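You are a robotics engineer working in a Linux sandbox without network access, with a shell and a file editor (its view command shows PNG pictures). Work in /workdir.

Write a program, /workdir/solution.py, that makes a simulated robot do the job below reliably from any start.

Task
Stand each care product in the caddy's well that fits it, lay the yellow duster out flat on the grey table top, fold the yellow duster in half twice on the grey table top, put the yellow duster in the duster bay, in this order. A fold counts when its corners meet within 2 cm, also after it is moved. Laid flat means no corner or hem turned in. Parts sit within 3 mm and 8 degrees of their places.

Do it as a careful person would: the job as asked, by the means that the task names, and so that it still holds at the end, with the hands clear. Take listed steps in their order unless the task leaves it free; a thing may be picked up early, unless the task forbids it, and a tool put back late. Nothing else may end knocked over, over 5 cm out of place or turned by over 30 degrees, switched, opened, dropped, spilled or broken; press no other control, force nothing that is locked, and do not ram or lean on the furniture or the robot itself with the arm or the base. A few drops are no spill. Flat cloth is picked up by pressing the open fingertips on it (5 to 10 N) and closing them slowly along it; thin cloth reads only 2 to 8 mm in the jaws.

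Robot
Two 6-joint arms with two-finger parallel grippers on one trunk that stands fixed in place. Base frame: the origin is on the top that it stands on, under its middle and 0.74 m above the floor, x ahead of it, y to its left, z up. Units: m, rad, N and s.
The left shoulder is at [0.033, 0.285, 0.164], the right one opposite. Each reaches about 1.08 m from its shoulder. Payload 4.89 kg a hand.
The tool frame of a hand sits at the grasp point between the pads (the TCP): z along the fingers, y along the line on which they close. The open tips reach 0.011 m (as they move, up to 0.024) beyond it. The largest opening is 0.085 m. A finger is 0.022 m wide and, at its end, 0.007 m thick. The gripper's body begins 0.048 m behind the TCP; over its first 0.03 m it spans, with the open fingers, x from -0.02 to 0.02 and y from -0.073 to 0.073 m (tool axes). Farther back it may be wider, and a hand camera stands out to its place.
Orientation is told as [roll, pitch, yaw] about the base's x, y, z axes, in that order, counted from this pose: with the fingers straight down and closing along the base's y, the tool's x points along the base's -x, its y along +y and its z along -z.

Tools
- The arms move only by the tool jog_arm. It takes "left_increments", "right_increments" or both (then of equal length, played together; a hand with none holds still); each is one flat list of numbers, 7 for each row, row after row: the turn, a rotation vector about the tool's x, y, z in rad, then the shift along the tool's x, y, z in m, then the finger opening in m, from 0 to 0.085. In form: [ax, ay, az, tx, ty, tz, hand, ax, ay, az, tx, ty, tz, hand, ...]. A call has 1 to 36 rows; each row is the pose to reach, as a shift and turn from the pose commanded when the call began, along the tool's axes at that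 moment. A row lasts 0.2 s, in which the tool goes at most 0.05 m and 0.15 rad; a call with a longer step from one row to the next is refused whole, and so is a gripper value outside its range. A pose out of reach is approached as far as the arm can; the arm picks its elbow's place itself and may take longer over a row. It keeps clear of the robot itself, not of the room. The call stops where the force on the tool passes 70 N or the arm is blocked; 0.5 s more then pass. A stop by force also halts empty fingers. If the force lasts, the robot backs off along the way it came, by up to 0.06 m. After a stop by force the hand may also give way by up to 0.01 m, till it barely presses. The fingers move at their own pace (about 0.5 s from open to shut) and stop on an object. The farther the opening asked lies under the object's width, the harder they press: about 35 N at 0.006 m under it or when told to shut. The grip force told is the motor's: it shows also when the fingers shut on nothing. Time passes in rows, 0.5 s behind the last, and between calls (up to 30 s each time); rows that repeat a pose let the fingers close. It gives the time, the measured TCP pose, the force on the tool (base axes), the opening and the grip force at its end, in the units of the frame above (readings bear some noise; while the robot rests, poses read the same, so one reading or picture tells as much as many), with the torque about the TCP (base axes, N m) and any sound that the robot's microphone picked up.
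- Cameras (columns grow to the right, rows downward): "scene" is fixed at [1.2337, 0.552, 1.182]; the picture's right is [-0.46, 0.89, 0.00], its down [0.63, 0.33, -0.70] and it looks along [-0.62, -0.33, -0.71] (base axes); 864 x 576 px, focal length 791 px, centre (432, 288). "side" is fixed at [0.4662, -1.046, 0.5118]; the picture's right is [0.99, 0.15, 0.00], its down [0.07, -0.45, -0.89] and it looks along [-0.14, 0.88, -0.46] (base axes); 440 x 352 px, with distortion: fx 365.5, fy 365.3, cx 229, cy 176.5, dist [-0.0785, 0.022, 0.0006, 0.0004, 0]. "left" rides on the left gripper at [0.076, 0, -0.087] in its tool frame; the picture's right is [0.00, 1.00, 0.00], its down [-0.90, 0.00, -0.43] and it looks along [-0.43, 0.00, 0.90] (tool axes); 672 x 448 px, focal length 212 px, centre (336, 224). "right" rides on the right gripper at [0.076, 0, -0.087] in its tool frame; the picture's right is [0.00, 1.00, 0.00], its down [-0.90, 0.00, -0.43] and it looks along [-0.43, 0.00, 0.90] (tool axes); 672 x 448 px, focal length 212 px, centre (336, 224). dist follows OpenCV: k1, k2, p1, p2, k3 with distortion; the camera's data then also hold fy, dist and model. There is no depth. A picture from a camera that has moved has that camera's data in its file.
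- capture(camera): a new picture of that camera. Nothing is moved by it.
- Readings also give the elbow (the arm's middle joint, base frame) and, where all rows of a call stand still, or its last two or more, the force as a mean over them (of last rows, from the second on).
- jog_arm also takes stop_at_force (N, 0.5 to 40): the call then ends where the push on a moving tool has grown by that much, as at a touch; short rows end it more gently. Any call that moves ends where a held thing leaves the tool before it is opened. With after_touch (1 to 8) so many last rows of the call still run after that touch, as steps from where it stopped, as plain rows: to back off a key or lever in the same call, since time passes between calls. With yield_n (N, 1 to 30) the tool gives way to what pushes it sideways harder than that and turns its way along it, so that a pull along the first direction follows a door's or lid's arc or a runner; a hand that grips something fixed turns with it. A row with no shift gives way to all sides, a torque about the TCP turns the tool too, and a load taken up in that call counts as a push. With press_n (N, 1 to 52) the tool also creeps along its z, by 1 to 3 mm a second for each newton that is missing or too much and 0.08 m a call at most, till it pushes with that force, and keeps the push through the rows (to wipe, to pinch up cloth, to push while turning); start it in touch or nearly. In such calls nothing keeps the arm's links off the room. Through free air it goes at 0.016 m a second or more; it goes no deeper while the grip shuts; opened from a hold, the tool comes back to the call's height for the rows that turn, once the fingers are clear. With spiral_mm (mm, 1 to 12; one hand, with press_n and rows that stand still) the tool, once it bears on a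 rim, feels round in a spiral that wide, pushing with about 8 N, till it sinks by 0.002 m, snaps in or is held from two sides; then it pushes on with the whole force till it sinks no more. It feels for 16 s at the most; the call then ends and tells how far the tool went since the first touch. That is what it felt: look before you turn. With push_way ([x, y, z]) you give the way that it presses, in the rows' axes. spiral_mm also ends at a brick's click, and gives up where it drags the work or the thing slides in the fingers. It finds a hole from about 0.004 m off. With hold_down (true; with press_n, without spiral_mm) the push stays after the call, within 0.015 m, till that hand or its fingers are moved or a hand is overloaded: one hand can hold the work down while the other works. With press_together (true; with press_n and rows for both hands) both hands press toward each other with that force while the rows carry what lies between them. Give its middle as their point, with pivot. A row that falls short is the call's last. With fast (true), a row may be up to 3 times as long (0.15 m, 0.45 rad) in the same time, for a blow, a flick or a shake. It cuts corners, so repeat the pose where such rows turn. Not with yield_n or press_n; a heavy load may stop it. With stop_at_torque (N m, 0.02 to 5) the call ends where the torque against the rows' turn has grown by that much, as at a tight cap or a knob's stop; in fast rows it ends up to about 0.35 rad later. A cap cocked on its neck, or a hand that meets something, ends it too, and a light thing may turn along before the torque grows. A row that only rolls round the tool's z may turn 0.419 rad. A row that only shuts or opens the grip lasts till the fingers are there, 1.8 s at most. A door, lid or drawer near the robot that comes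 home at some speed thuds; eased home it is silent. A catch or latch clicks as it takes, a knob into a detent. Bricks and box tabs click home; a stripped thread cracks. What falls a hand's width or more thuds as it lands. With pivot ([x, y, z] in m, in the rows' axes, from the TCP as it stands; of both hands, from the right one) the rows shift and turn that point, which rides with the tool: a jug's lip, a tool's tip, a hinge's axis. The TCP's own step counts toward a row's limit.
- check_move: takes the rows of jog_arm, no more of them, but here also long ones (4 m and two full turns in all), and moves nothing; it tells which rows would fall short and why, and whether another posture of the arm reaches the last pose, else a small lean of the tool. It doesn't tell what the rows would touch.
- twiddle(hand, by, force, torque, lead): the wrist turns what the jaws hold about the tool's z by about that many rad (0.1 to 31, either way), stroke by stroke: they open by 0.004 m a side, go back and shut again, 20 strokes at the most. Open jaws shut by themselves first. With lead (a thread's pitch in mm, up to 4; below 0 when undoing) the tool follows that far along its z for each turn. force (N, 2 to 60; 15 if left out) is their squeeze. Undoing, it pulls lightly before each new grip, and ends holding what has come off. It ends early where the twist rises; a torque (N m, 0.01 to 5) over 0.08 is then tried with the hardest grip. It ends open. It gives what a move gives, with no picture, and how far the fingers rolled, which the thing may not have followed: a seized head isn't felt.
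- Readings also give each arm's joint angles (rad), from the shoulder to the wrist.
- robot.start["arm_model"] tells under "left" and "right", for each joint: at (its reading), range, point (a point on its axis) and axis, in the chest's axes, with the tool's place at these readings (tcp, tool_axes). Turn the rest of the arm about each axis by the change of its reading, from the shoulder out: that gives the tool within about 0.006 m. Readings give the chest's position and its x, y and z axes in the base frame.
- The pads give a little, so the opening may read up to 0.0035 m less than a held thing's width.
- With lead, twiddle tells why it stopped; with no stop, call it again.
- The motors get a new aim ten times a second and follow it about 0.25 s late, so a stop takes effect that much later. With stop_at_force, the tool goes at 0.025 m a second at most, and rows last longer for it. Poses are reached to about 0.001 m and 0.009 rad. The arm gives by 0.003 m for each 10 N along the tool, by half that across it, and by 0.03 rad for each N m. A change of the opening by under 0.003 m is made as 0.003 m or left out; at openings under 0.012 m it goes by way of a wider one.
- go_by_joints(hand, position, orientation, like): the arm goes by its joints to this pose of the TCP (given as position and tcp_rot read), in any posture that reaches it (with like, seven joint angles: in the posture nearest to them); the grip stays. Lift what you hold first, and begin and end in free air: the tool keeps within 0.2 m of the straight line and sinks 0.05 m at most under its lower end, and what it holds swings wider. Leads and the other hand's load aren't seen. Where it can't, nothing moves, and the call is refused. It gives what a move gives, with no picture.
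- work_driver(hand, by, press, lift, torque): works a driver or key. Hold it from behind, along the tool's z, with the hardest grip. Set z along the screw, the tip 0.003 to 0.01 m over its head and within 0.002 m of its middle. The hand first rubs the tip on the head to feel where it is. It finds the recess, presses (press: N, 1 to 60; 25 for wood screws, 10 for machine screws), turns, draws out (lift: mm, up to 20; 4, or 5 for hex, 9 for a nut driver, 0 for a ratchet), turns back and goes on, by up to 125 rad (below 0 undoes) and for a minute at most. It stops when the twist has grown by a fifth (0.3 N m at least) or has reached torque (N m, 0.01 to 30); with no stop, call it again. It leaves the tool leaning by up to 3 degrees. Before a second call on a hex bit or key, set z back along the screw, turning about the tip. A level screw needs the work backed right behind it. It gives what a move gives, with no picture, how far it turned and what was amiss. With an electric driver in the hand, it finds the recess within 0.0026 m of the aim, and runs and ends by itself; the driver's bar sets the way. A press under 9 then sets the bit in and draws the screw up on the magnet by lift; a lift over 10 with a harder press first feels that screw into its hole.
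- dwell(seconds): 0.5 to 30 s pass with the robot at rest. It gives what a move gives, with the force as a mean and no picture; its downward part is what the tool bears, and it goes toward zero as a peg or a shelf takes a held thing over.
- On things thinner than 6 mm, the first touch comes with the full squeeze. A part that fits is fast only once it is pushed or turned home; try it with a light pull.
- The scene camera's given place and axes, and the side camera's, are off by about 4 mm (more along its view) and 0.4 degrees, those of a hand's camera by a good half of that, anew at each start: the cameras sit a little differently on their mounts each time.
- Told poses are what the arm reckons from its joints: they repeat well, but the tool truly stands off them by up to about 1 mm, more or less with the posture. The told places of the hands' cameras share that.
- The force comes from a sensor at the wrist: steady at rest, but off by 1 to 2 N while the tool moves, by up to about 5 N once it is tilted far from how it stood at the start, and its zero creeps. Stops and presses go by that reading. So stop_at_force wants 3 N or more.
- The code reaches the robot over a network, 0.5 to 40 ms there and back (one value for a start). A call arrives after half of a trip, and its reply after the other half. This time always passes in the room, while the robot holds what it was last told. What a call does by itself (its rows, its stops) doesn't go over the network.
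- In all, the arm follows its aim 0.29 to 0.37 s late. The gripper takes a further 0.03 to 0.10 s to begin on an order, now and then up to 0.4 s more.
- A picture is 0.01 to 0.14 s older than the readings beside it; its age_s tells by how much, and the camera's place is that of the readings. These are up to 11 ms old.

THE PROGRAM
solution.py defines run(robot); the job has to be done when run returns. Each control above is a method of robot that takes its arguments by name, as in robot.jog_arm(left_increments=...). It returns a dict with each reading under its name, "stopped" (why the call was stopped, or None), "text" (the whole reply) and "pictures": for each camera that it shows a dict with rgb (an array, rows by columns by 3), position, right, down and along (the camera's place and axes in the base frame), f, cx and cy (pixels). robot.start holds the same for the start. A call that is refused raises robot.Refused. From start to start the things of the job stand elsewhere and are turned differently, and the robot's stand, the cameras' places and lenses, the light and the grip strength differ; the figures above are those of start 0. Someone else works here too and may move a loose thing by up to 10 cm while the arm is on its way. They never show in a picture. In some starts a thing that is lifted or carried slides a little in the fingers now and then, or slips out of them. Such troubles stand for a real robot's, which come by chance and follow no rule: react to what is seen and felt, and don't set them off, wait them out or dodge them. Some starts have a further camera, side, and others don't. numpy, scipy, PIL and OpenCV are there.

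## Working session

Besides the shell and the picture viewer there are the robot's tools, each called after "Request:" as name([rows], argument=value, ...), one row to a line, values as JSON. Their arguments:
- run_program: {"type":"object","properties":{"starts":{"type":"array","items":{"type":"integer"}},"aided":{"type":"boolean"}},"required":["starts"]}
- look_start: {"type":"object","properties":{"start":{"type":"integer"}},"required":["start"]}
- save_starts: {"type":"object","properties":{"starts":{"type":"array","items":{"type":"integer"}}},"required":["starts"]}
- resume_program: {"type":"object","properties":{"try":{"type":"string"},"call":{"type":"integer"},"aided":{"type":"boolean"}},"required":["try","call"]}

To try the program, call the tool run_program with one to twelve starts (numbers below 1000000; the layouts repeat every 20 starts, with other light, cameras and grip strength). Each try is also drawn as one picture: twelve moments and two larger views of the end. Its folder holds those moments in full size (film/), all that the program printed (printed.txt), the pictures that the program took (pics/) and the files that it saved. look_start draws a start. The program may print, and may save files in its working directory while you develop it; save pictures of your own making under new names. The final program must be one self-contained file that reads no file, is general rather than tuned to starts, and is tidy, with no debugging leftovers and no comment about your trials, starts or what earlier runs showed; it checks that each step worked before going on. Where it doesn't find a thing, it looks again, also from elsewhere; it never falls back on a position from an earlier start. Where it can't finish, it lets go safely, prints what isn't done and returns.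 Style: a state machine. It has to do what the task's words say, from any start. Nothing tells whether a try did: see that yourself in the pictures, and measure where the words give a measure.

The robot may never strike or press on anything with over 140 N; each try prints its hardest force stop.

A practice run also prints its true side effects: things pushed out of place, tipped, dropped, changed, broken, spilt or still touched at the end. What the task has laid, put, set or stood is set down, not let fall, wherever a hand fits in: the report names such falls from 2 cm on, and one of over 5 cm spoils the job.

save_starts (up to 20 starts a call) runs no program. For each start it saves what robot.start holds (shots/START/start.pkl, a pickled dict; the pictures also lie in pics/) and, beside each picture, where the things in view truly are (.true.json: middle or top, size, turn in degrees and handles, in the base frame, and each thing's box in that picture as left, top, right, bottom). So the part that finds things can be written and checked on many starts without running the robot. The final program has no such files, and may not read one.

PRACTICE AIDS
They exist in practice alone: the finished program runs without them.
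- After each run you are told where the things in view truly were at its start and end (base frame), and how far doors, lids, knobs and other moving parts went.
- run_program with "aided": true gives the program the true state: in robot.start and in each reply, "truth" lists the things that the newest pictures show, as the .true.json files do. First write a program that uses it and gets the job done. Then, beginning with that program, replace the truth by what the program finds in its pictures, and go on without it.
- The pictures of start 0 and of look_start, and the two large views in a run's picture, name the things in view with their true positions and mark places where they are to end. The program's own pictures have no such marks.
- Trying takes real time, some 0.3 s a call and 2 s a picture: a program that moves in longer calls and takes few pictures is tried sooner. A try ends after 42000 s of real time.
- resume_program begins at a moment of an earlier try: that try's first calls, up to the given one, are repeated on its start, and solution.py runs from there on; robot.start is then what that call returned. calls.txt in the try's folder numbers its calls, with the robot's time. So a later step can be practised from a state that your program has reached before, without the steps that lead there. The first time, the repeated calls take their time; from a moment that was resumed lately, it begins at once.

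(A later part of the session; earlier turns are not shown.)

```bash
cd /workdir && cat src/55_pinch.py
```

```text
# ---------------------------------------------------------------- planning how to carry cloth

PINCH_FORCE, HOVER, TIP = 7.0, 0.07, tip_length(0.0)
SWEEP, FLAP, INSET = 0.05, 0.012, 0.017
SKIM, LANDED, HEM_LANDED = 0.11, 0.004, 0.016
WIDEST_HOLD, LIFTED, ARCHED = 0.315, 6, 9
SMOOTH_FORCE, CLOTH_MARGIN, LINK_MARGIN = 5.0, 0.026, 0.02
OVERHANG, EDGE_GAP, LET_GO = 0.021, 0.005, 0.018
END_INSET, END_CREEP, ARCH, LAST_BOW = 0.022, -0.001, 0.125, 0.45
SLIDE_SPAN, TRAIL = 0.08, 0.1

# By the number of folds that the duster has.
END_LANDED = (0.009, 0.012)
SLIDE_SPOTS = ([(0.04, 0.105), (0.04, -0.105)], [(0.04, 0.0), (SIDE - 0.035, 0.0)], [(0.045, 0.0)])


@dataclass
class Pinch:
    """Two fingers sweep cloth up along the line `inward` and meet at `place`.

    At a hem the inner finger stands still, elsewhere both move. The hand leans to the left
    of that line by `lean`. The way lists the fingertips' stations as (x, y, z, turn, bow):
    the turn counts from the pinch, and the bow tilts the hand away from the cloth.
    """
    place: np.ndarray
    inward: np.ndarray
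    opening: float = SWEEP
    at_hem: bool = True
    lean: float = 0.0
    force: float = PINCH_FORCE
    way: np.ndarray = None

    @classmethod
    def of_hem(cls, point, inward, opening=SWEEP):
        return cls(point + (opening + FLAP) * inward, inward, opening)

    @classmethod
    def of_tip(cls, corner):
        """A pinch across the very tip of a corner, which leaves alone a second corner close behind it."""
        return cls(corner.place + 0.027 * corner.inward, across(corner.inward), 0.044, at_hem=False)

    @property
    def outward(self):
        """The direction away from the cloth at the end of the way."""
        return -turned(self.inward, self.way[-1, 3])

    def posed(self, stations, yaw, tips=TIP):
        side = np.sign(math.sin(yaw - bearing(self.inward)))
        bows, leans = np.broadcast_arrays(stations[:, 4], self.lean)
        angles = Rotation.from_euler("XY", side * np.column_stack([-bows, leans])).as_euler("ZYX")
        poses = np.column_stack([stations[:, :3], angles])
        poses[:, 3] += yaw + stations[:, 3]
        poses[:, 2] += 0.011 * np.abs(np.sin(leans) * np.cos(bows)) + 0.007 * np.abs(np.sin(bows))
        poses[:, :3] -= tips * tool_axes(poses)[..., 2]
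        return poses

    def approach(self):
        """The stations above the cloth, on it and closed."""
        first = self.place - self.at_hem * self.inward * self.opening / 2
        return [[*first, HOVER, 0, 0], [*first, 0, 0, 0], [*self.place, 0, 0, 0]]

    def poses(self, arm, flipped):
        """The hand's poses for the approach and along the way."""
        yaw = bearing(self.inward) + (math.pi if flipped else -math.pi) / 2
        poses = self.posed(np.vstack([self.approach(), self.way]), yaw)
        poses[:, 3] += arm.unwound(poses[0])[3] - poses[0, 3]
        return poses

    def checked(self, poses):
        """The poses at which the arm must have room, and its opening there."""
        stroked = moved(poses[-1], 0.035 * self.at_hem * self.outward)
        return np.linspace(poses, [*poses[1:], stroked], 3, axis=1)[:, 1:], self.opening

    def sweep(self, poses):
        """The rows and openings that close the fingers with both tips down."""
        steps = max(8, round(self.opening / 0.008))
        openings = np.interp(np.arange(-1, steps + 2), (0, steps), (self.opening, 0.0))
        stations = np.array([[*self.place - self.at_hem * self.inward * opening / 2, 0.003, 0, 0] for opening in openings])
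        return self.posed(stations, poses[1, 3], np.array([[tip_length(opening)] for opening in openings])), openings


class EdgeGrip(Pinch):
    """A bowed hand takes cloth by its faces where it stands out over the table's edge.

    TRACK tells the lower fingertip's way as (row, opening, how far out from `place`, height). It goes in
    under the end, which may droop, and lifts it before the upper finger shuts on it.
    """
    BOW = 0.85
    TRACK = np.array([(0, 0.062, 0.02, -0.033), (3, 0.062, 0.0, -0.033), (11, 0.032, 0.0, -0.014),
                      (14, 0.021, 0.003, -0.007), (19, 0.0, 0.0, 0.001), (22, 0.0, 0.0, 0.001)])

    @classmethod
    def at(cls, place, inward, lean=0.0):
        return cls(place, inward, cls.TRACK[0, 1], lean=lean)

    def middles(self, rows):
        """The openings at these rows, and the points between the fingertips."""
        openings, outward, heights = (np.interp(rows, self.TRACK[:, 0], column) for column in self.TRACK.T[1:])
        inward = openings / 2 * math.cos(self.BOW) - outward - 0.011 * abs(math.sin(self.lean)) * math.sin(self.BOW)
        heights += openings / 2 * math.sin(self.BOW)
        return openings, at_height(self.place + np.outer(inward, self.inward), heights)

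    def approach(self):
        first, last = self.middles(self.TRACK[[0, -1], 0])[1]
        return [[*point, 0, self.BOW] for point in (first + at_height(-0.02 * self.inward, 0.06), first, last)]

    def checked(self, poses):
        return np.delete(poses, 1, 0), LET_GO

    def sweep(self, poses):
        """The fingers answer sooner than the arm, so they are told a row later."""
        openings, middles = self.middles(np.arange(self.TRACK[-1, 0] + 1))
        shifts = middles - middles[-1] + np.outer([TIP - tip_length(o) for o in openings], tool_axes(poses[2])[:, 2])
        return [moved(poses[2], shift) for shift in shifts], np.r_[openings[0], openings[:-1]]


def turned(v, angle):
    return v * math.cos(angle) + across(v) * math.sin(angle)


def middle_of(pinches):
    return np.mean([pinch.place for pinch in pinches], 0)


def with_way(pinches, stations, stretch=0.0):
    """The pinches, led as a pair whose middle passes these stations; the stretch is told for each or for all."""
    led = []
    for pinch in pinches:
        offset = pinch.place - middle_of(pinches)
        way = [[*(turned(offset + unit(offset) * more / 2, turn) + (x, y)), z, turn, bow]
               for (x, y, z, turn, bow), more in zip(stations, np.broadcast_to(stretch, len(stations)))]
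        led.append(replace(pinch, way=np.array(way)))
    return led


def laying_way(pinches, turn, heading, end, length, run):
    """Stations that lift cloth of this length clear, let its lower hem skim the table, and lay it out."""
    middle, start, top = middle_of(pinches), end - run * heading, length + 0.04
    return [[*middle, min(0.09, length - 0.03), 0, 0],
            [*(middle + start) / 2, max(0.5 * top + 0.09, min(top, 0.2)), turn / 2, 0],
            [*start, top, turn, 0],
            [*start + 0.01 * heading, length + 0.015, turn, 0],
            [*start + SKIM * heading, length - 0.025, turn, 0],
            [*end, HEM_LANDED, turn, 0]]


def inset(corners):
    return corners + END_INSET * np.outer((1, -1), unit(corners[1] - corners[0]))


def landings(holds, corners, lengths):
    """Where fingertips that took cloth of these lengths at `holds` come down, to lay its end on the far corners."""
    back = holds - inset(corners)
    return inset(corners) + np.outer(lengths + END_CREEP - norm(back), unit(back.sum(0)))


def trailing_way(start, outward, heading, end, height, floor):
    """Stations that draw cloth along a curve, so low that most of it lies on what it passes over and trails behind."""
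    first, last = start - TRAIL * outward, end - TRAIL * heading
    guides = np.array([first, first + 0.02 * outward, last - 0.75 * norm(last - first) * heading, last])
    share = np.linspace(0, 1, 201)[:, None] ** 2
    tail = sum(math.comb(3, k) * share ** k * (1 - share) ** (3 - k) * guide for k, guide in enumerate(guides))
    headings = unit(np.vstack([outward, tail[2:] - tail[:-2], heading]))
    lead = tail + TRAIL * headings
    gone = np.concatenate([[0], np.cumsum(norm(np.diff(lead, axis=0)))])
    turns = np.unwrap(bearing(headings))
    heights = np.minimum.reduce([0.02 + 0.5 * gone, floor + LANDED + 0.8 * (gone[-1] - gone), np.full(len(gone), height)])
    bows = np.interp(gone, (0, 0.15), (EdgeGrip.BOW, 0.0))
    chosen = np.searchsorted(gone, np.linspace(0, gone[-1], 16)).clip(max=len(gone) - 1)
    return np.column_stack([lead, heights, turns - turns[0], bows])[chosen]


def ways_to_pinch(hands, hand, pinch, things):
    """The (cost, gap, arm's balls, pinch, poses) that carry out a pinch with a hand; it leans only where it must."""
    arm, found = hands.arm[hand], []
    for extra, flipped in itertools.product((0.0,) if pinch.lean else (0.0, -0.35, 0.35), (False, True)):
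        if extra and any(way[3].lean == pinch.lean for way in found):
            break
        leaning = replace(pinch, lean=pinch.lean + extra)
        poses = leaning.poses(arm, flipped)
        body = arm.body(*leaning.checked(poses))
        gap = min(own_gap(body, hands.table_front).min() - CLOTH_MARGIN,
                  room_gap(joined(body["fingers"], body["palm"]), things).min(),
                  room_gap(joined(body["wrist"], body["forearm"]), things).min() - LINK_MARGIN)
        if gap > 0 and hands.reachable(hand, poses).all():
            cost = 0.2 * np.abs(poses[:, 3]).mean() + norm(poses[:, :2] - arm.foot[:2]).mean() + 3 * abs(extra)
            found.append((cost, gap, whole(body), leaning, poses))
    return found


def plan_pinches(hands, pinches, things):
    """The (cost, {hand: (pinch, poses)}) that carries out these pinches best, or None."""
    plans = []
    for chosen in itertools.permutations(HANDS, len(pinches)):
        sides = np.diff([pinch.way[-1, 1] for pinch in pinches]) * (1 if chosen[0] == "right" else -1)
        if (sides < -0.1).any():
            continue
        for ways in itertools.product(*(ways_to_pinch(hands, *pair, things) for pair in zip(chosen, pinches))):
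            costs, gaps, balls, led, poses = zip(*ways)
            idle = OTHER[chosen[0]]
            other = balls[1] if len(ways) > 1 else whole(hands.body(idle, hands.parked[idle]))
            gap = min(*gaps, ball_gap(balls[0], other).min() - ARMS_MARGIN)
            if gap > 0:
                plans.append((sum(costs) + 100 * max(0.006 - gap, 0), dict(zip(chosen, zip(led, poses)))))
    return min(plans, key=lambda plan: plan[0], default=None)


def best_plan(hands, options, things):
    """The best plan for one of these (cost, pinches), or None."""
    best_cost, best = np.inf, None
    for cost, pinches in sorted(options, key=lambda option: option[0]):
        if cost + 0.45 * len(pinches) + 0.5 > best_cost:
            break
        plan = plan_pinches(hands, pinches, things)
        if plan and cost + plan[0] < best_cost:
            best_cost, best = cost + plan[0], plan[1]
    return best


class Workspace:
    """The free part of the table beside the caddy, and the ways to lay the duster there."""

    def __init__(self, table, caddy, edge_gap):
        self.caddy, self.front, self.edge_gap = caddy, table[1, 0], edge_gap
        self.left = min(caddy.to_base((x, -BLOCK_HALF[1], 0))[1] for x in (-0.06, 0.27))
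        self.middle = np.array([self.front - 0.225, min(0.0, self.left - 0.22)])
        self.bay = caddy.to_base((*BAY_MIDDLE, 0))[:2]

    def hangs(self, pinch):
        """Ways to lift the duster by one point and lay it out lengthwise."""
        heading = np.array([0.0, -1.0])
        turn = np.clip(wrap(bearing(heading) - bearing(-pinch.inward)), -1.6, 1.6)
        for x, y, share in itertools.product((0.0, 0.04), (0.0, 0.05), (1.0, 0.5, 0.0)):
            end = np.array([max(self.middle[0] + 0.02, 0.38) + x, max(self.left - 0.61 - y, -0.46)])
            way = laying_way([pinch], share * turn, heading, end, 0.40, 0.50)
            yield 5 * (x + y) + 1 - share, with_way([pinch], way)

    def spreads(self, pinches, bodies, width, slack):
        """Ways to lift the duster by two points and lay it out; it lies towards one of `bodies` from them.

        If it may be slack between them, the hands are free to part once it hangs.
        """
        length, shifts, runs = SIDE - SWEEP - FLAP, (0, -0.04, 0.03, -0.09, -0.14), (0.36, 0.33, 0.29)
        parting = max(WIDEST_HOLD - norm(pinches[1].place - pinches[0].place), 0.0) * slack
        middle = np.minimum(self.middle, (1.0, self.left - 0.06 - width / 2))
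        for y, run, sign, body in itertools.product(shifts, runs, (-1, 1), bodies):
            heading = np.array([sign, 0.0])
            turn = wrap(bearing(heading) - bearing(-body))
            if abs(turn) < 2.1:
                way = laying_way(pinches, turn, heading, middle + (0, y) + (length - SIDE / 2) * heading, length, run)
                stretch = np.repeat([0.003, max(parting, 0.003)], 3)
                yield 8 * abs(y) + 15 * (0.36 - run) + 0.5 * abs(turn), with_way(pinches, way, stretch)

    def smoothings(self, points, outward, pull, apart):
        """Ways to press shut fingers on two points of a hem and draw them outward, and each aside by its `apart`."""
        along = unit(points[1] - points[0])
        for share, inward in itertools.product((1.0, 0.6), (-outward, along)):
            ends = points + share * (pull * outward + np.outer(apart * (-1, 1), along))
            if ends[:, 0].max() < self.front - 0.01:
                yield 5 * (1 - share) + abs(inward @ along), [
                    Pinch(point, inward, 0.0, False, force=SMOOTH_FORCE, way=np.array([[*end, 0, 0, 0]]))
                    for point, end in zip(points, ends)]

    def slides(self, ends, inward, folds):
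        """The way to press open fingertips on the duster and slide it until this side stands out over the edge."""
        spots = np.array(SLIDE_SPOTS[folds])
        pinches = [Pinch(ends.mean(0) + depth * inward + aside * across(inward), across(inward), SLIDE_SPAN, False)
                   for depth, aside in spots]
        y = min((0.0, -0.015, 0.02)[folds], self.left - (0.2, 0.15, 0.15)[folds])
        start, end = middle_of(pinches), np.array([self.front + OVERHANG - spots[:, 0].mean(), y])
        turn = wrap(-bearing(-inward))
        turned_at = end - (0.025 * abs(turn), 0)
        way = [[*start + share ** 2 * (turned_at - start), 0, share * turn, 0] for share in np.arange(1, 7) / 6]
        return abs(turn), with_way(pinches, way + [[*end, 0, turn, 0]])

    def nudge(self, middle):
        """The way to press open fingertips on a duster that lies partly on the bay's wall, and slide it in."""
        shift = self.bay - middle
        pinch = Pinch(middle + 0.02 * unit(shift), across(unit(shift)), SLIDE_SPAN, False)
        return 0.0, with_way([pinch], [[*pinch.place + shift + 0.005 * unit(shift), 0, 0, 0]])

    def at_edge(self, points, inward):
        """Where lines from these points into the cloth come to the table's edge."""
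        return points + np.multiply.outer((self.front + self.edge_gap - points[..., 0]) / inward[0], inward)

    def fold_overs(self, ends, others, lengths, folds):
        """Ways to take the end that stands out over the edge by both corners, and lay it on the other end."""
        inward = unit((others - ends).sum(0))
        holds = self.at_edge(inset(ends), inward)
        goals = landings(holds, others, lengths)
        start, end = holds.mean(0), goals.mean(0)
        turn = wrap(bearing(goals[1] - goals[0]) - bearing(holds[1] - holds[0]))
        shares = np.array([0.04, 0.12, 0.25, 0.37, 0.5, 0.63, 0.75, 0.88, 1.0])
        way = np.column_stack([start + np.outer(shares, end - start), END_LANDED[folds] + ARCH * np.sin(math.pi * shares),
                               turn * shares, np.interp(shares, (0.04, 0.5, 0.88), (EdgeGrip.BOW, 0.0, -LAST_BOW))])
        for bow, apart, both in itertools.product((0.0, 0.15, 0.3, LAST_BOW), (0.1, 0.22, 0.34), np.arange(-2, 3) * 0.12):
            grips = [EdgeGrip.at(hold, inward, side * apart + both) for hold, side in zip(holds, (1, -1))]
            stations = np.maximum(way, [-np.inf] * 4 + [-bow])
            yield 6 * apart + 5 * abs(both) + 8 * (LAST_BOW - bow), with_way(grips, stations)

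    def stows(self, point, inward):
        """Ways to take the duster by the middle of the fold that stands out, and draw it into the bay."""
        hold, heading = self.at_edge(point, inward), self.caddy.axes[:2, 1]
        end = self.bay + (SIDE / 4 + 0.008 - norm(point - hold)) * heading
        way = trailing_way(hold, -inward, turned(heading, 0.09), end, WALL_TOP + 0.025, BAY_FLOOR + 0.003)
        for bow in (0.45, 0.3, 0.15, 0.0):
            yield 10 * (0.45 - bow), with_way([EdgeGrip.at(hold, inward)], np.maximum(way, [-np.inf] * 4 + [bow]))
```

```bash
cd /workdir && cat src/44_outline.py src/20_things.py
```

```text
# ---------------------------------------------------------------- seeing the duster

SIDE = 0.32
MAP_CORNER, MAP_CELL, MAP_SHAPE = np.array([0.0, -0.66]), 0.0015, (440, 880)
MAP = MAP_CORNER + MAP_CELL * np.stack(np.indices(MAP_SHAPE), -1)


def disc(radius):
    size = 2 * round(radius / MAP_CELL) + 1
    return cv2.getStructuringElement(cv2.MORPH_ELLIPSE, (size, size))


@dataclass
class Corner:
    """A corner of an outline with its two edges, as directions and straight lengths."""
    place: np.ndarray
    edges: np.ndarray
    lengths: np.ndarray

    @property
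    def angle(self):
        return math.acos(np.clip(self.edges[0] @ self.edges[1], -1, 1))

    @property
    def inward(self):
        return unit(self.edges.sum(0))


class Outline:
    """The duster's outline on the table, counterclockwise in even steps."""
    STEP = 0.002

    def __init__(self, mask, unseen):
        contour = max(cv2.findContours(np.uint8(mask), cv2.RETR_EXTERNAL, cv2.CHAIN_APPROX_NONE)[0], key=len)
        cells = contour[:, 0, ::-1]
        line = ndimage.gaussian_filter1d(MAP_CORNER + MAP_CELL * cells, 1.0, axis=0, mode="wrap")
        line = np.vstack([line, line[:1]])
        way = np.concatenate([[0], np.cumsum(norm(np.diff(line, axis=0)))])
        steps = np.arange(0, way[-1], self.STEP)
        self.points = np.stack([np.interp(steps, way, line[:, k]) for k in range(2)], -1)
        if dot(across(self.points), np.roll(self.points, -1, 0)).sum() < 0:
            self.points = self.points[::-1]
        self.area = mask.sum() * MAP_CELL ** 2
        self.middle = MAP[mask].mean(0)
        self.cut = cv2.dilate(np.uint8(unseen), disc(0.004))[tuple(cells.T)].mean()
        self.corners = self.find_corners()

    def run(self, index, first, last):
        """The points from first to last (m) along the outline, counted from one of them."""
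        steps = np.arange(round(abs(first) / self.STEP), round(abs(last) / self.STEP) + 1)
        return self.points[(index + int(np.sign(last)) * steps) % len(self.points)]

    def edge(self, index, way):
        """The straight edge that leaves a point: a point on it, its direction and its length."""
        near = self.run(index, 0.008, way * 0.04)
        heading = unit(near[-4:].mean(0) - near[:4].mean(0))
        points = self.run(index, 0.0, way * 1.6 * SIDE)
        chords = unit(points[5:] - points[0])
        bulge = np.tril(np.abs(across(chords) @ (points[5:] - points[0]).T)).max(1)
        bent = np.flatnonzero(bulge > 0.004 + 0.035 * norm(points[5:] - points[0]))
        end = points[5:][bent[0] - 1 if len(bent) else -1]
        return near.mean(0), heading, norm(end - points[0])

    def find_corners(self):
        reach = round(0.016 / self.STEP)
        ahead, behind = (np.roll(self.points, k, 0) - self.points for k in (-reach, reach))
        bend = wrap(bearing(ahead) - bearing(-behind))
        peaks = (bend == ndimage.maximum_filter1d(bend, 2 * reach + 1, mode="wrap")) & (bend > 0.5)
        corners = []
        for index in np.flatnonzero(peaks):
            (a, u, m), (b, v, n) = self.edge(index, 1), self.edge(index, -1)
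            place = self.points[index]
            if abs(across(u) @ v) > 0.5:
                crossing = a + u * (across(b - a) @ v) / (across(u) @ v)
                place = crossing if norm(crossing - place) < 0.006 else place
            corners.append(Corner(place, np.array([u, v]), np.array([m, n])))
        return corners

    def distance(self, points):
        """How far points lie outside the outline."""
        contour = np.float32(self.points)
        return np.array([-cv2.pointPolygonTest(contour, (float(x), float(y)), True) for x, y in points])

    def inward(self, point):
        """The direction from a point of the outline into the cloth."""
        around = direction(np.arange(36) * math.pi / 18)
        return unit(around[self.distance(point + 0.04 * around) < 0].sum(0) + 0.01 * (self.middle - point))

    @cached_property
    def frame(self):
        """The corners, counterclockwise, between the four straight lines that follow the outline best."""
        corners = cv2.boxPoints(cv2.minAreaRect(np.float32(self.points))).astype(float)
        if across(corners[1] - corners[0]) @ (corners[2] - corners[1]) < 0:
            corners = corners[::-1]
        normals, offsets = [], []
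        for a, b in zip(corners, np.roll(corners, -1, 0)):
            along, inside = np.array([unit(b - a), across(unit(b - a))]) @ (self.points - (a + b) / 2).T
            near = (np.abs(along) < 0.4 * norm(b - a)) & (inside < 0.04)
            slope, offset = np.polyfit(along[near], inside[near], 1) if near.sum() > 20 else (0.0, 0.0)
            normals.append(across(unit(b - a)) - np.clip(slope, -0.3, 0.3) * unit(b - a))
            offsets.append(normals[-1] @ (a + b) / 2 + offset)
        return np.array([np.linalg.solve([normals[i - 1], normals[i]], [offsets[i - 1], offsets[i]]) for i in range(4)])

    @property
    def sides(self):
        return norm(np.roll(self.frame, -1, 0) - self.frame)

    def frame_towards(self, way):
        """The frame's corners, beginning with the side that faces this way."""
        inwards = across(unit(np.roll(self.frame, -1, 0) - self.frame))
        return np.roll(self.frame, -np.argmin(inwards @ way), 0)

    def side_towards(self, way):
        """Both ends of the frame's side that faces this way, and the direction from it into the cloth."""
        ends = self.frame_towards(way)[:2]
        return ends, across(unit(ends[1] - ends[0]))

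    def tip(self, frame, index):
        """The cloth's corner near that of a frame, placed by the edges close to it."""
        tip = frame[index]
        edges = unit(frame[[index - 1, (index + 1) % 4]] - tip)
        for reach in (0.06, 0.03):
            local = ((self.points - tip) @ np.linalg.inv(edges)).T
            offsets = [aside[(np.abs(along / reach - 0.6) < 0.4) & (np.abs(aside) < 0.025)]
                       for aside, along in (local, local[::-1])]
            if min(map(len, offsets)) > 5:
                tip = tip + [np.median(offset) for offset in offsets] @ edges
        return tip

    def tips_towards(self, way):
        """The cloth's corners, beginning with the side that faces this way."""
        return np.array([self.tip(self.frame_towards(way), index) for index in range(4)])

    @property
    def dent(self):
        """How far the cloth falls short of its frame, as it does at a turned-in corner."""
        return self.distance(np.linspace(self.frame, np.roll(self.frame, -1, 0), 20).reshape(-1, 2)).max()

    def stepped(self, picture, way):
        """Whether the edge of an upper layer shows as a straight line too far inside the side that faces this way."""
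        start, end = self.tips_towards(way)[:2]
        shares, depths = np.linspace(0.1, 0.9, 33), np.arange(50) * 0.001
        points = start + shares[:, None, None] * (end - start) + depths[:, None] * across(unit(end - start))
        light = np.log(sampled(picture.colour, picture.project(at_height(points, 0.01)))[..., :2].mean(-1) + 0.02)
        rise = np.clip(ndimage.gaussian_filter(light, (1.5, 1.2), order=(0, 1)), -0.012, 0.012)
        rise[self.distance(points.reshape(-1, 2)).reshape(rise.shape) > -0.006] = 0
        lines = [np.round(a + shares * (b - a)).astype(int) for a, b in np.ndindex(46, 46)
                 if max(a, b) >= 22 and abs(a - b) <= 30]
        return rise[np.arange(len(shares)), lines].mean(1).max() > 0.0055


class TableMap:
    """Finds the duster from above, and remembers the yellow paint marks that it must ignore."""

    def __init__(self):
        self.marks = np.zeros(MAP_SHAPE, bool)

    @staticmethod
    def yellow(picture, caddy, points):
        """Which of these points look like the duster, and which are in view."""
        over_caddy = caddy.footprint(points) < 0.015
        pixels = picture.project(at_height(points, np.where(over_caddy, BAY_FLOOR + 0.004, 0.002)))
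        colour = sampled(picture.colour, pixels)
        seen = picture.sees(pixels) & (norm(points - caddy.to_base((-0.02, 0, 0))[:2]) > 0.07)
        glaring = sampled(np.asarray(picture.shot["rgb"], np.uint8), pixels)[..., 0] > 250
        least = np.where(over_caddy, 0.38, np.where(glaring, 0.15, 0.29))
        return seen & (yellowness(colour) > least) & (colour[..., 0] > 0.3), seen

    def outline(self, picture, caddy, learn=True):
        yellow, seen = self.yellow(picture, caddy, MAP)
        yellow = cv2.morphologyEx(np.uint8(yellow), cv2.MORPH_OPEN, disc(0.0015)) > 0
        labels, count = ndimage.label(yellow & ~self.marks)
        sizes = np.bincount(labels.ravel())[1:]
        if not count or sizes.max() * MAP_CELL ** 2 < 0.008:
            return None
        cloth = ndimage.binary_fill_holes(labels == 1 + sizes.argmax())
        apart = seen & (cv2.dilate(np.uint8(cloth), disc(0.02)) == 0) & (caddy.footprint(MAP) > 0.015)
        if learn:
            self.marks[apart] = cv2.dilate(np.uint8(yellow & apart), disc(0.003))[apart] > 0
        cloth |= yellow & self.marks & (cv2.morphologyEx(np.uint8(cloth), cv2.MORPH_CLOSE, disc(0.12)) > 0)
        return Outline(cloth, ~seen)


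# ---------------------------------------------------------------- the things


@dataclass
class Wire:
    """Points on a solid's edges, each with its tangent and the normals of the two faces there.

    An edge that is not sharp shows only where it is part of the silhouette.
    """
    points: np.ndarray
    tangents: np.ndarray
    faces: np.ndarray
    sharp: np.ndarray

    @classmethod
    def of(cls, pieces):
        pieces = [np.broadcast_arrays(*(np.asarray(part, float) for part in piece)) for piece in pieces]
        points, tangents, first, second, sharp = map(np.concatenate, zip(*pieces))
        return cls(points, tangents, np.array([first, second]), sharp[:, 0] > 0)

    def shown(self, eyes):
        first, second = (eyes @ faces.T > dot(faces, self.points) for faces in self.faces)
        return (first != second) | (first & self.sharp)


def line(a, b, first, second, sharp=True, step=0.004):
    """A straight piece of a wire."""
    a, b = np.asarray(a, float), np.asarray(b, float)
    count = max(1, round(norm(b - a) / step))
    return a + (np.arange(count)[:, None] + 0.5) / count * (b - a), (b - a) / count, first, second, sharp


def ring(middle, radius, square, first, second, sharp=True, step=0.004):
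    """A round or square piece of a wire; its two faces are given as (outward, upward)."""
    count = 4 * max(3, round(radius * math.pi / 2 / step))
    share = (np.arange(count) + 0.5) / count
    out = at_height(direction((np.floor(4 * share) / 4 if square else share) * 2 * math.pi), 0.0)
    along = np.cross(UP, out)
    points = middle + radius * (out + square * along * (8 * share[:, None] % 2 - 1))
    tangents = along * radius * (8 if square else 2 * math.pi) / count
    return points, tangents, first[0] * out + first[1] * UP, second[0] * out + second[1] * UP, sharp


@dataclass(frozen=True)
class Kind:
    """A product. Its profile lists (height, radius, colour from there on) in mm from the foot up."""
    name: str
    grip_height: float
    well: tuple
    well_radius: float
    profile: tuple
    square: bool = False

    @cached_property
    def outline(self):
        return np.array([row[:2] for row in self.profile]) / 1000

    @property
    def height(self):
        return self.outline[-1, 0]

    @property
    def radius(self):
        return self.outline[:, 1].max()

    @property
    def width(self):
        return 2 * float(np.interp(self.grip_height, *self.outline.T))

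    @cached_property
    def faces(self):
        """The normals (outward, upward) of the bottom, of each band and of the top."""
        rise, widening = unit(np.diff(self.outline, axis=0)).T
        return np.vstack([(0, -1), np.column_stack([rise, -widening]), (0, 1)])

    @cached_property
    def wire(self):
        colours = [row[2] for row in self.profile]
        pieces = []
        for i, (height, radius) in enumerate(self.outline):
            sharp = i + 1 == len(colours) or (i > 0 and colours[i] != colours[i - 1])
            pieces.append(ring(height * UP, radius, self.square, *self.faces[i:i + 2], sharp))
        half = math.pi / (4 if self.square else 20)
        for (low, r0), (top, r1), (out, up) in zip(self.outline, self.outline[1:], self.faces[1:]):
            for angle in np.arange(half, 2 * math.pi, 2 * half) if top - low > 0.004 else ():
                spoke = direction(angle) * (math.sqrt(2) if self.square else 1.0)
                sides = [at_height(out * direction(angle + turn), up) for turn in (-half, half)]
                pieces.append(line(at_height(r0 * spoke, low), at_height(r1 * spoke, top), *sides, False, 0.007))
        return Wire.of(pieces)

    @cached_property
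    def skin(self):
        """Patches of the surface: places, normals scaled by their share of their colour, colour numbers."""
        rows = []
        edges = np.vstack([self.outline, (self.height, 0.0)])
        for a, b, face, (_, _, colour) in zip(edges, edges[1:], self.faces[1:], self.profile):
            count = round(norm(b - a) / 0.012 + 0.2)
            for share, angle in itertools.product((np.arange(count) + 0.5) / max(count, 1), range(8)):
                height, radius = a + share * (b - a)
                out = direction(math.pi / 2 * (angle // 2) if self.square else math.pi / 4 * angle)
                area = norm(b - a) / count * radius
                rows.append([*radius * out, height, *area * face[0] * out, area * face[1], list(COLOURS).index(colour)])
        points, normals, colours = np.split(np.array(rows), [3, 6], 1)
        colours = colours[:, 0].astype(int)
        return points, normals / np.bincount(colours, norm(normals))[colours, None], colours


# Middle and spread of log(red / green), log(blue / green) and log(green), with the table's grey as white.
COLOURS = {
    "gold": ((0.2, -0.6, 0.0), (0.13, 0.25, 0.7)),
    "sage": ((-0.11, -0.03, -0.45), (0.06, 0.09, 0.5)),
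    "steel": ((0.0, 0.02, 0.0), (0.08, 0.08, 0.8)),
    "amber": ((0.33, -0.52, -0.4), (0.1, 0.16, 0.65)),
    "blue": ((-0.22, 0.44, -0.7), (0.2, 0.2, 0.8)),
    "white": ((0.0, 0.0, 0.1), (0.07, 0.07, 0.55)),
    "red": ((0.95, -0.05, -1.05), (0.33, 0.16, 0.6)),
    "brown": ((0.45, -0.5, -0.95), (0.17, 0.33, 0.5)),
    "black": ((0.04, 0.0, -1.1), (0.1, 0.1, 0.6)),
    "beech": ((0.19, -0.3, -0.4), (0.08, 0.11, 0.5)),
    "bristle": ((0.07, -0.19, 0.0), (0.08, 0.09, 0.7)),
}
KINDS = (
    Kind("beeswax tin", 0.038, (0.023, 0.0), 0.0285,
         ((0, 26.5, "gold"), (1, 27.7, "gold"), (40.5, 28.1, "gold"), (43, 26.3, "gold"))),
    Kind("paint pot", 0.047, (-0.026, 0.077), 0.024,
         ((0, 21.2, "sage"), (2.5, 23, "sage"), (51, 23.2, "steel"), (59, 23.3, "steel"))),
    Kind("filler stick", 0.047, (0.033, 0.074), 0.0096,
         ((0, 7.9, "amber"), (1, 8.9, "amber"), (59, 8.9, "amber"), (60, 7.9, "amber")), square=True),
    Kind("scratch pen", 0.060, (-0.038, 0.020), 0.009,
         ((0, 7, "blue"), (1.5, 8.2, "blue"), (73, 8.3, "blue"), (75, 7, "blue"))),
    Kind("glue bottle", 0.046, (0.031, -0.0738), 0.0155,
         ((0, 13.8, "white"), (1.8, 15.1, "white"), (54.5, 15.1, "white"), (63, 7.8, "red"),
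          (72, 7.7, "red"), (88, 2.8, "red"))),
    Kind("oil bottle", 0.064, (-0.029, -0.0798), 0.0195,
         ((0, 17.3, "brown"), (1.5, 18.7, "brown"), (74.5, 18.8, "brown"), (88.4, 12, "black"),
          (102, 12.2, "black"), (105, 11.5, "black"))),
    Kind("wax brush", 0.068, (-0.037, -0.025), 0.0115,
         ((0, 9.6, "beech"), (1, 10.9, "beech"), (59, 11.2, "steel"), (77.5, 11.5, "bristle"),
          (98, 12.3, "bristle"), (106, 9, "bristle"))),
)
BLOCK_HALF, BLOCK_TOP, WELL_FLOOR = (0.06, 0.11), 0.0275, 0.006
BAY_MIDDLE, BAY_HALF, BAY_FLOOR = (0.162, 0.0), (0.102, 0.104), 0.006
WALL, WALL_TOP = 0.006, 0.0345


def turned_axes(yaw, tilt=0.0):
    return tool_axes(make_pose((0, 0, 0), yaw, tilt)) @ FINGERS_DOWN


@dataclass
class Product:
    """Where a product is: the middle of its foot, and the yaw and tilt of its axis."""
    kind: Kind
    origin: np.ndarray
    yaw: float = 0.0
    tilt: float = 0.0

    @cached_property
    def axes(self):
        return turned_axes(self.yaw, self.tilt)

    @property
    def wire(self):
        return self.kind.wire

    @property
    def upright(self):
        return abs(self.tilt) < 0.3

    @property
    def middle(self):
        return self.point(self.kind.height / 2)

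    def point(self, height):
        return self.origin + height * self.axes[..., 2]

    def distance(self, points):
        local = (points - self.origin) @ self.axes
        out = np.abs(local[..., :2]).max(-1) if self.kind.square else norm(local[..., :2])
        high = local[..., 2]
        return box_distance(out - np.interp(high, *self.kind.outline.T), np.maximum(high - self.kind.height, -high))


def caddy_wire():
    (back, side), front = BLOCK_HALF, BAY_MIDDLE[0] + BAY_HALF[0]
    x, y = np.eye(3)[:2]
    pieces = [ring((*kind.well, BLOCK_TOP), kind.well_radius, kind.square, (0, 1), (-1, 0)) for kind in KINDS]
    for z, flat in ((BLOCK_TOP, UP), (0.0, -UP)):
        pieces.append(line((-back, -side, z), (-back, side, z), flat, -x))
        pieces += [line((-back, s * side, z), (back, s * side, z), flat, s * y) for s in (-1, 1)]
    for z, flat, inset in ((WALL_TOP, UP, 0.0), (0.0, -UP, 0.0), (WALL_TOP, UP, WALL)):
        out, end, half = (-1 if inset else 1), front + WALL - inset, side - inset
        pieces.append(line((end, -half, z), (end, half, z), flat, out * x, step=0.008))
        pieces += [line((back, s * half, z), (end, s * half, z), flat, out * s * y, step=0.008) for s in (-1, 1)]
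    return Wire.of(pieces)


@dataclass
class Caddy:
    """The caddy's frame: on the table under the middle of its block of wells, x towards the bay."""
    origin: np.ndarray
    yaw: float
    wire = caddy_wire()

    @cached_property
    def axes(self):
        return turned_axes(self.yaw)

    def to_base(self, points):
        return self.origin + np.asarray(points) @ self.axes.T

    def seat(self, kind):
        return Product(kind, self.to_base([*kind.well, WELL_FLOOR]), self.yaw)

    def distance(self, points):
        x, y, z = np.moveaxis((points - self.origin) @ self.axes, -1, 0)
        block = box_distance(np.abs(x) - BLOCK_HALF[0], np.abs(y) - BLOCK_HALF[1], z - BLOCK_TOP)
        bay = box_distance(np.abs(x - BAY_MIDDLE[0]) - BAY_HALF[0], np.abs(y) - BAY_HALF[1])
        return np.minimum(block, box_distance(np.abs(bay - WALL / 2) - WALL / 2, z - WALL_TOP))

    def footprint(self, points):
        """How far points lie outside the caddy, seen from above."""
        x, y, _ = np.moveaxis((at_height(points, 0.0) - self.origin) @ self.axes, -1, 0)
        front = BAY_MIDDLE[0] + BAY_HALF[0] + WALL
        return box_distance(np.maximum(x - front, -BLOCK_HALF[0] - x), np.abs(y) - BLOCK_HALF[1])


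def room_gap(balls, things):
    centres, radii = balls
    gaps = [(thing.distance(centres) - radii).min(-1) for thing in things]
    return np.minimum.reduce(gaps + [np.full(centres.shape[:-2], 1.0)])
```

```bash
cd /workdir && cat src/10_arms.py && cat exp/ed.py exp/dev.py && cat exp/t_cover.py exp/t_cover2.py
```

```text
# ---------------------------------------------------------------- the arms

UPPER_ARM, FOREARM, WRIST_LINK, TOOL_LENGTH = 0.425, 0.392, 0.1, 0.242
SHOULDER_SIDE, FOREARM_SIDE, WRIST_SIDE = 0.138, 0.007, 0.134
WRIST_TURN = 2.95
FINGERS_DOWN = np.diag([-1.0, 1.0, -1.0])
MAST = [((0.0, 0.0, 0.03), (-0.02, 0.0, 0.09), 3, 0.048),
        ((-0.02, 0.0, 0.10), (-0.24, 0.0, 1.0), 24, 0.030)]


def make_pose(place, yaw=0.0, pitch=0.0, roll=0.0):
    place = np.asarray(place, float)
    parts = np.broadcast_arrays(place[..., 0], place[..., 1], place[..., 2], yaw, pitch, roll)
    return np.stack(parts, -1)


def moved(pose, shift=(0.0, 0.0, 0.0), z=None):
    pose = np.array(pose, float)
    pose[..., :len(shift)] += shift
    if z is not None:
        pose[..., 2] = z
    return pose


def tool_axes(pose):
    pose = np.asarray(pose, float)
    turn = Rotation.from_euler("ZYX", pose.reshape(-1, 6)[:, 3:]).as_matrix()
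    return (turn @ FINGERS_DOWN).reshape(pose.shape[:-1] + (3, 3))


def backed(pose, distance):
    """A pose drawn back along its fingers."""
    return moved(pose, -distance * tool_axes(pose)[:, 2])


def tip_length(opening):
    """How far the fingertips reach beyond the grasp point."""
    return math.sqrt(0.0571 ** 2 - (opening / 2 - 0.0049) ** 2) - 0.0325


def strung(links):
    """Balls (centres, radii) along links given as (start, end, count, radius)."""
    centres = [np.linspace(a, b, n, axis=-2) for a, b, n, _ in links]
    radii = [np.full(n, r) for _, _, n, r in links]
    return np.concatenate(centres, -2), np.concatenate(radii)


def joined(*balls):
    return np.concatenate([c for c, _ in balls], -2), np.concatenate([r for _, r in balls])


def ball_gap(a, b):
    """The least distance between two sets of balls."""
    (p, r), (q, s) = a, b
    square = dot(p, p)[..., None] + dot(q, q)[..., None, :] - 2 * p @ np.swapaxes(q, -1, -2)
    return (np.sqrt(np.maximum(square, 0)) - r[:, None] - s).min((-1, -2))


def carried(balls, pose):
    """Balls given in the tool frame, with the tool at this pose."""
    return pose[..., None, :3] + balls[0] @ np.swapaxes(tool_axes(pose), -1, -2), balls[1]


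def box_distance(*beyond):
    beyond = np.stack(beyond, -1)
    return norm(np.maximum(beyond, 0)) + np.minimum(beyond.max(-1), 0)


def bottom(balls, front=np.inf):
    """How far balls stay over a table that ends at this x."""
    centres, radii = balls
    return (box_distance(centres[..., 0] - front, centres[..., 2]) - radii).min(-1)


def finger_balls(opening):
    """Both fingers with their links, in the tool frame."""
    half, tip = opening / 2, tip_length(opening)
    knuckle = (0.055 + 0.008 * opening / OPEN, -0.063 - 0.024 * opening / OPEN)
    links = []
    for x, y in itertools.product((-1, 1), repeat=2):
        pad, joint = y * (half + 0.0035), (0.007 * x, y * (half + 0.024), tip - 0.051)
        links += [((0.007 * x, pad, tip - 0.004), (0.007 * x, pad, tip - 0.034), 4, 0.005),
                  ((0.007 * x, y * (half + 0.010), tip - 0.040), joint, 2, 0.009),
                  (joint, (0.007 * x, y * knuckle[0], knuckle[1]), 3, 0.011),
                  ((0.013 * x, y * (half + 0.008), tip - 0.046), (0.013 * x, y * 0.014, -0.075), 3, 0.008)]
    return strung(links)


PALM = strung([((0, -0.028, -0.068), (0, 0.028, -0.068), 3, 0.021),
               ((0, 0, -0.105), (0, 0, -0.20), 4, 0.042),
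               ((-0.046, -0.01, -0.092), (-0.046, 0.01, -0.092), 2, 0.022),
               ((0.055, 0, -0.108), (0.080, 0, -0.094), 2, 0.020)])


class Arm:
    """Closed-form kinematics of one arm, elbow up, for one pose or many."""

    def __init__(self, start, hand):
        self.foot = np.add(start["chest position"], start["arm_model"][hand]["point"][0])
        self.inward = -1.0 if hand == "left" else 1.0

    def heading(self, pose):
        wrist = pose[..., :3] - TOOL_LENGTH * tool_axes(pose)[..., 2] - self.foot
        side = np.arcsin(WRIST_SIDE / np.maximum(norm(wrist[..., :2]), WRIST_SIDE))
        return bearing(wrist) - self.inward * side

    def unwound(self, pose):
        pose = np.array(pose, float)
        heading = self.heading(pose)
        pose[..., 3] = heading + wrap(pose[..., 3] - heading)
        return pose

    def body(self, pose, opening):
        """The arm's parts as balls, and the slack (m) left to its reach and joints."""
        pose = np.asarray(pose, float)
        axes, heading = tool_axes(pose), self.heading(pose)
        fingers = axes[..., 2]
        ahead = at_height(direction(heading), 0.0)
        side = self.inward * np.cross(UP, ahead)
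        link = unit(np.cross(fingers, self.inward * side))
        wrist = pose[..., :3] - TOOL_LENGTH * fingers
        bend = wrist - WRIST_LINK * link
        out, high = dot(bend - self.foot, ahead), bend[..., 2] - self.foot[2]
        span = np.hypot(out, high)
        cosine = (UPPER_ARM ** 2 + span ** 2 - FOREARM ** 2) / (2 * UPPER_ARM * np.maximum(span, 1e-3))
        lean = np.arctan2(out, high) - np.arccos(np.clip(cosine, -1, 1))
        foot = np.broadcast_to(self.foot, ahead.shape)
        elbow = foot + UPPER_ARM * (np.sin(lean)[..., None] * ahead + np.cos(lean)[..., None] * UP)
        end = bend - (WRIST_SIDE - FOREARM_SIDE) * side
        slack = np.minimum.reduce([
            UPPER_ARM + FOREARM - 0.006 - span, span - 0.14, 0.2 * (lean + 1.55),
            norm((wrist - self.foot)[..., :2]) - WRIST_SIDE - 0.015,
            0.2 * (WRIST_TURN - np.abs(pose[..., 3] - heading))])
        return {
            "slack": slack,
            "fingers": carried(finger_balls(opening), pose),
            "palm": carried(PALM, pose),
            "wrist": strung([(wrist, wrist - 0.02 * fingers, 2, 0.046),
                             (wrist, bend - 0.02 * link, 4, 0.044),
                             (bend, end - 0.02 * side, 4, 0.044)]),
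            "forearm": strung([(end, elbow + FOREARM_SIDE * side, 10, 0.047)]),
            "trunk": strung([(foot - 0.15 * UP, foot - 0.11 * UP, 2, 0.076),
                             (foot - 0.06 * UP, foot + 0.02 * UP, 3, 0.064),
                             (foot, foot + 0.165 * side, 5, 0.064),
                             (foot + SHOULDER_SIDE * side, elbow + SHOULDER_SIDE * side, 11, 0.056),
                             (elbow, elbow + 0.165 * side, 4, 0.064)]),
        }


def whole(body):
    return joined(*(body[part] for part in ("fingers", "palm", "wrist", "forearm", "trunk")))


def own_gap(body, front):
    """The room that an arm keeps from its limits, from itself, from the mast and from the table."""
    hand = joined(body["fingers"], body["palm"])
    return np.minimum.reduce([body["slack"] + 0.02, ball_gap(joined(hand, body["wrist"]), body["trunk"]),
                              ball_gap(hand, body["forearm"]), ball_gap(whole(body), strung(MAST)),
                              bottom(body["fingers"], front) + 0.04,
                              bottom(joined(body["palm"], body["wrist"]), front) + 0.005])


def sub(p,pairs):
    s=open(p).read()
    for a,b in pairs:
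        assert s.count(a)==1,(p,a,s.count(a))
        s=s.replace(a,b)
    open(p,'w').write(s)
def between(p,a,b,new):
    s=open(p).read(); i=s.index(a); j=s.index(b,i); open(p,'w').write(s[:i]+new+s[j:])


# ======== development wrapper
import pickle, os, re, traceback
LOGF=open('log.txt','a'); TRUTH={}; D=dict(n=0,state='start',tag='',t=0.0,calls=0)
START=int((re.findall(r'start(\d+)',os.getcwd()) or [0])[-1])
def fmt(x):
    if isinstance(x,(np.ndarray,float,np.floating)): return str(np.round(x,4).tolist())
    if isinstance(x,Product): return '%s@%s y%.2f t%.2f'%(x.kind.name,fmt(x.origin),x.yaw,x.tilt)
    if isinstance(x,Kind): return x.name
    if isinstance(x,(list,tuple)): return '['+', '.join(map(fmt,x))+']'
    return str(x)
def log(*a): LOGF.write('[%.1f c%d] '%(D['t'],D['calls'])+' '.join(map(fmt,a))+'\n'); LOGF.flush()
def print(*a): log('PRINT',*a); __import__('builtins').print(*a)
NAMES={'beeswax tin':'beeswax tin','paint pot':'touch-up paint pot','filler stick':'wax filler stick','scratch pen':'scratch pen','glue bottle':'glue bottle','oil bottle':'oak oil bottle','wax brush':'wax brush'}
_call=Hands.call
def call(H,name,**a):
    r=_call(H,name,**a); D['t']=H.reading['time']; D['calls']+=1
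    for t in r.get('truth') or []: TRUTH[t['name']]=t
    if name=='capture':
        cam=a['camera']; p=dict(r['pictures'][cam]); D['n']+=1; tag=(D['state']+('_'+D['tag'] if D['tag'] else '')).replace(' ','_')
        arms=joined(*(whole(H.arm[h].body(H.pose(h),min(max(H.width(h),0),OPEN))) for h in HANDS))
        p.update(cam=cam,tag=tag,truth=dict(TRUTH),poses={h:H.pose(h) for h in HANDS},widths={h:H.width(h) for h in HANDS},time=D['t'],arms=arms,mount=JOB.scene.mounts.get(cam),marks=None)
        p['png']=cv2.imencode('.png',p.pop('rgb')[:,:,::-1])[1]
        pickle.dump(p,open('cap_%03d_%s.pkl'%(D['n'],tag),'wb')); log('  cap',D['n'],cam,tag)
    elif name=='jog_arm':
        hs=[h for h in HANDS if h+'_increments' in a]; o={k:v for k,v in a.items() if 'increments' not in k}
        log('  jog',len(a[hs[0]+'_increments'])//7,o or '',r['stopped'] or '',*[x for h in hs for x in (h[0],H.pose(h),'w',float(H.width(h)),'F',np.round(H.reading[h+'_wrist_force'],1))])
    return r
Hands.call=call
def snap(cam,tag):
    D['tag']=tag; JOB.hands.call('capture',camera=cam); D['tag']=''
def traced_fn(owner,name,show):
    f=getattr(owner,name) if owner else globals()[name]
    def g(*a,**k):
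        t=time.process_time(); r=f(*a,**k); s=show(r,*a)
        if s is not None: log(' ',name,'%.1fs'%(time.process_time()-t),*s)
        return r
    setattr(owner,name,g) if owner else globals().__setitem__(name,g)
def truth_of(kind):
    t=TRUTH.get(NAMES[kind.name]); return t and (t['centre'],t['foot_top_z'],t['tilt'])
traced_fn(Scene,'note',lambda r,s,p:(p,'true',truth_of(p.kind)))
traced_fn(Scene,'forget',lambda r,s,k:None)
traced_fn(Scene,'find',lambda r,s,*a:(a[1:],'missing',s.missing))
traced_fn(Scene,'refit_caddy',lambda r,s,*a:(r,s.caddy.origin,s.caddy.yaw))
traced_fn(None,'calibrate',lambda r,*a:(r[0].origin,r[1]*1000,r[2]))
traced_fn(None,'find_table',lambda r,*a:(r,))
traced_fn(None,'fit_held',lambda r,*a:(r[0],r[1],'true',truth_of(r[1].kind)))
traced_fn(None,'plan_transfer',lambda r,*a:(a[1].kind,r and (r.cost,r.hand,r.lean,r.pick,r.place)))
traced_fn(ProductSteps,'locate',lambda r,s,p,*a:(p,'->',r))
traced_fn(Scene,'review',lambda r,s,*a:('missing',s.missing) if s.missing else None)
traced_fn(None,'best_plan',lambda r,*a:(r and [(h,p.place,p.inward,p.lean,q[2],q[-1]) for h,(p,q) in r.items()],))
traced_fn(Scene,'measure_front',lambda r,s:(float(s.table[1,0]),))
traced_fn(DusterSteps,'changed',lambda r,*a:(float(r),))
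traced_fn(DusterSteps,'draw_taut',lambda r,s:(list(r.values()),) if len(r)>0 else None)
traced_fn(DusterSteps,'lies_flat',lambda r,*a:(r,))
def show_outline(o,*a):
    d=TRUTH.get('yellow duster',{})
    if not o: return (None,)
    c=np.array(d.get('own_corners',np.zeros((4,3))))
    return ('area %.3f cut %.2f'%(o.area/SIDE**2,o.cut),'sides',(o.sides*1000).round(),'dent',round(o.dent*1000),'corners',[(k.place.round(3),round(math.degrees(k.angle))) for k in o.corners],'TRUE',d.get('lies_open'),d.get('top_z'),c,'pairs',(np.sort(norm(c[:,None]-c)[np.triu_indices(4,1)])*1000).round())
traced_fn(DusterSteps,'find',show_outline)
traced_fn(DusterSteps,'next_to_unfold',lambda r,s,*a:(r.name,[float(h[0]) for h in s.hems()[:3]]))
_fw=DusterSteps.folded_well
def true_gap(folds):
    c=corners(); d=np.sort(norm(c[:,None]-c)[np.triu_indices(4,1)]); return 0 if not folds else d[1] if folds==1 else d[-1]
def folded_well(s,o):
    r=_fw(s,o); c=corners(); gap=true_gap(s.folds)
    log('FOLDED?',s.folds,r,'gap',round(gap*1000),'sides',(o.sides*1000).round(),'dent',round(o.dent*1000),'top',TRUTH['yellow duster'].get('top_z'),(c*1000).round().astype(int).tolist())
    return gap<.045 if os.path.exists('/workdir/exp/TRUST_TRUTH') else r
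DusterSteps.folded_well=folded_well
_step=Job.step
def step(job,state):
    D['state']=state.name.lower(); log('STATE',state.name)
    if job.duster.folds is not None: D['was_flat']=True
    if os.path.exists('/workdir/exp/CAP') and job.duster.folds is None and D['t']>float(open('/workdir/exp/CAP').read()):
        log('CAPPED'); return State.FINISH
    try: return _step(job,state)
    except Exception:
        log('CRASH',traceback.format_exc()); D['crashes']=D.get('crashes',0)+1
        if D['crashes']>3: return State.FINISH
        return State.RECOVER_PRODUCT if state in job.product_steps else State.RECOVER_DUSTER
Job.step=step
def corners(): return np.array(TRUTH['yellow duster']['own_corners'])
def report(s,tag,c0=None):
    c=corners()
    log('RESULT',D['state'],s.folds,tag,'w',[round(s.hands.width(h)*1000,1) for h in s.plan or ()],((c-(0 if c0 is None else c0))*1000).round().astype(int).tolist())
_lay=DusterSteps.lay; _sweep=DusterSteps.sweep; _withdraw=DusterSteps.withdraw
traced_fn(DusterSteps,'aim_fold',lambda r,s,t:('shifts',[v*1000 for v in r.values()],'lengths',s.lengths*1000,'tips',(t*1000).round(),'true',(corners()*1000).round()))
traced_fn(None,'landings',lambda r,h,c,l:('holds',(h*1000).round(),'corners',(c*1000).round(),'->',(r*1000).round()))
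def sweep(s):
    c0=corners(); _sweep(s)
    if D['state'] in ('fold','stow'):
        snap(list(s.plan)[-1],'pinched'); report(s,'pinched',c0)
def lay(s,*a):
    _lay(s,*a)
    if D['state'] in ('fold','stow'):
        snap(list(s.plan)[-1],'laid'); report(s,'laid')
DusterSteps.lay=lay; DusterSteps.sweep=sweep
def run(robot):
    global JOB
    for t in robot.start.get('truth') or []: TRUTH[t['name']]=t
    JOB=Job(robot); JOB.run(); D['state']='end'; snap('scene','')
traced_fn(Outline,'stepped',lambda r,*a:(r,))
import glob,pickle,json,numpy as np,time,math,sys
exec(compile(''.join(open(f).read() for f in sorted(glob.glob('/workdir/src/[0-9]*.py'))),'src','exec'),globals())
np.set_printoptions(precision=3,suppress=True,linewidth=200)
class R: pass
r=R(); r.start=pickle.load(open('/workdir/shots/11/start.pkl','rb')); H=Hands(r)
cad=Caddy(np.array([.23,.28,0]),0.); k=KINDS[6]
def lying(k,m,yaw): return Product(k,at_height(np.array(m)-k.height/2*direction(yaw),k.radius),yaw,math.pi/2)
if __name__=='__main__':
  p=lying(k,(.25,-.435),4.40)
  for hand in HANDS:
    for lean in FALLEN_LEANS:
        poses=H.arm[hand].unwound(grip_pose(p,p.yaw+np.arange(2)*math.pi,lean)); poses=poses[np.abs(poses[:,4])<1.3]
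        for q in poses:
            col=np.array([moved(q,(0,0,z)) for z in (0,.06,.125)]); b=H.arm[hand].body(col,.05); hd=joined(b['fingers'],b['palm'])
            print(hand,lean,q[3:5],'slack',b['slack'].min().round(3),'hand-trunk',ball_gap(joined(hd,b['wrist']),b['trunk']).min().round(3),'fore',ball_gap(hd,b['forearm']).min().round(3),'bottom',bottom(joined(b['palm'],b['wrist'])).min().round(3),'other',ball_gap(whole(b),whole(H.body(OTHER[hand],H.parked[OTHER[hand]]))).min().round(3))
import sys; sys.path.insert(0,'/workdir/exp')
from t_cover import *
r.start=pickle.load(open('/workdir/shots/8/start.pkl','rb')); H=Hands(r); cad=Caddy(np.array([.28,.33,0]),0.)
things=[cad]+[cad.seat(q) for q in KINDS[:3]]; H.choose_parking(things)
k=KINDS[int(sys.argv[1])]
UPL=(-0.65, 0.95, -0.5, 1.1, -0.8, 0.8, 1.25)
ys=np.arange(-.56,.21,.06)
print('     ',' '.join('%8.2f'%y for y in ys))
for x in np.arange(.06,.32,.06):
    row=[]
    for y in ys:
        s=''
        for yaw in np.arange(8)*math.pi/4:
            p=lying(k,(x,y),yaw)
            ok=lambda L:any(best_hold(H,h,p,l,PLACE_PLAY,things) for l in L for h in HANDS)
            s+='o' if min(norm(p.middle[:2]-H.arm[h].foot[:2]) for h in HANDS)<.11 or cad.footprint(p.middle)<.02 else '.' if ok(UPL) else '-' if ok(FALLEN_LEANS[7:]+(1.9,-1.9,2.2,-2.2)) else 'X'
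        row.append(s)
    print('%.2f '%x,' '.join(row),flush=True)
```

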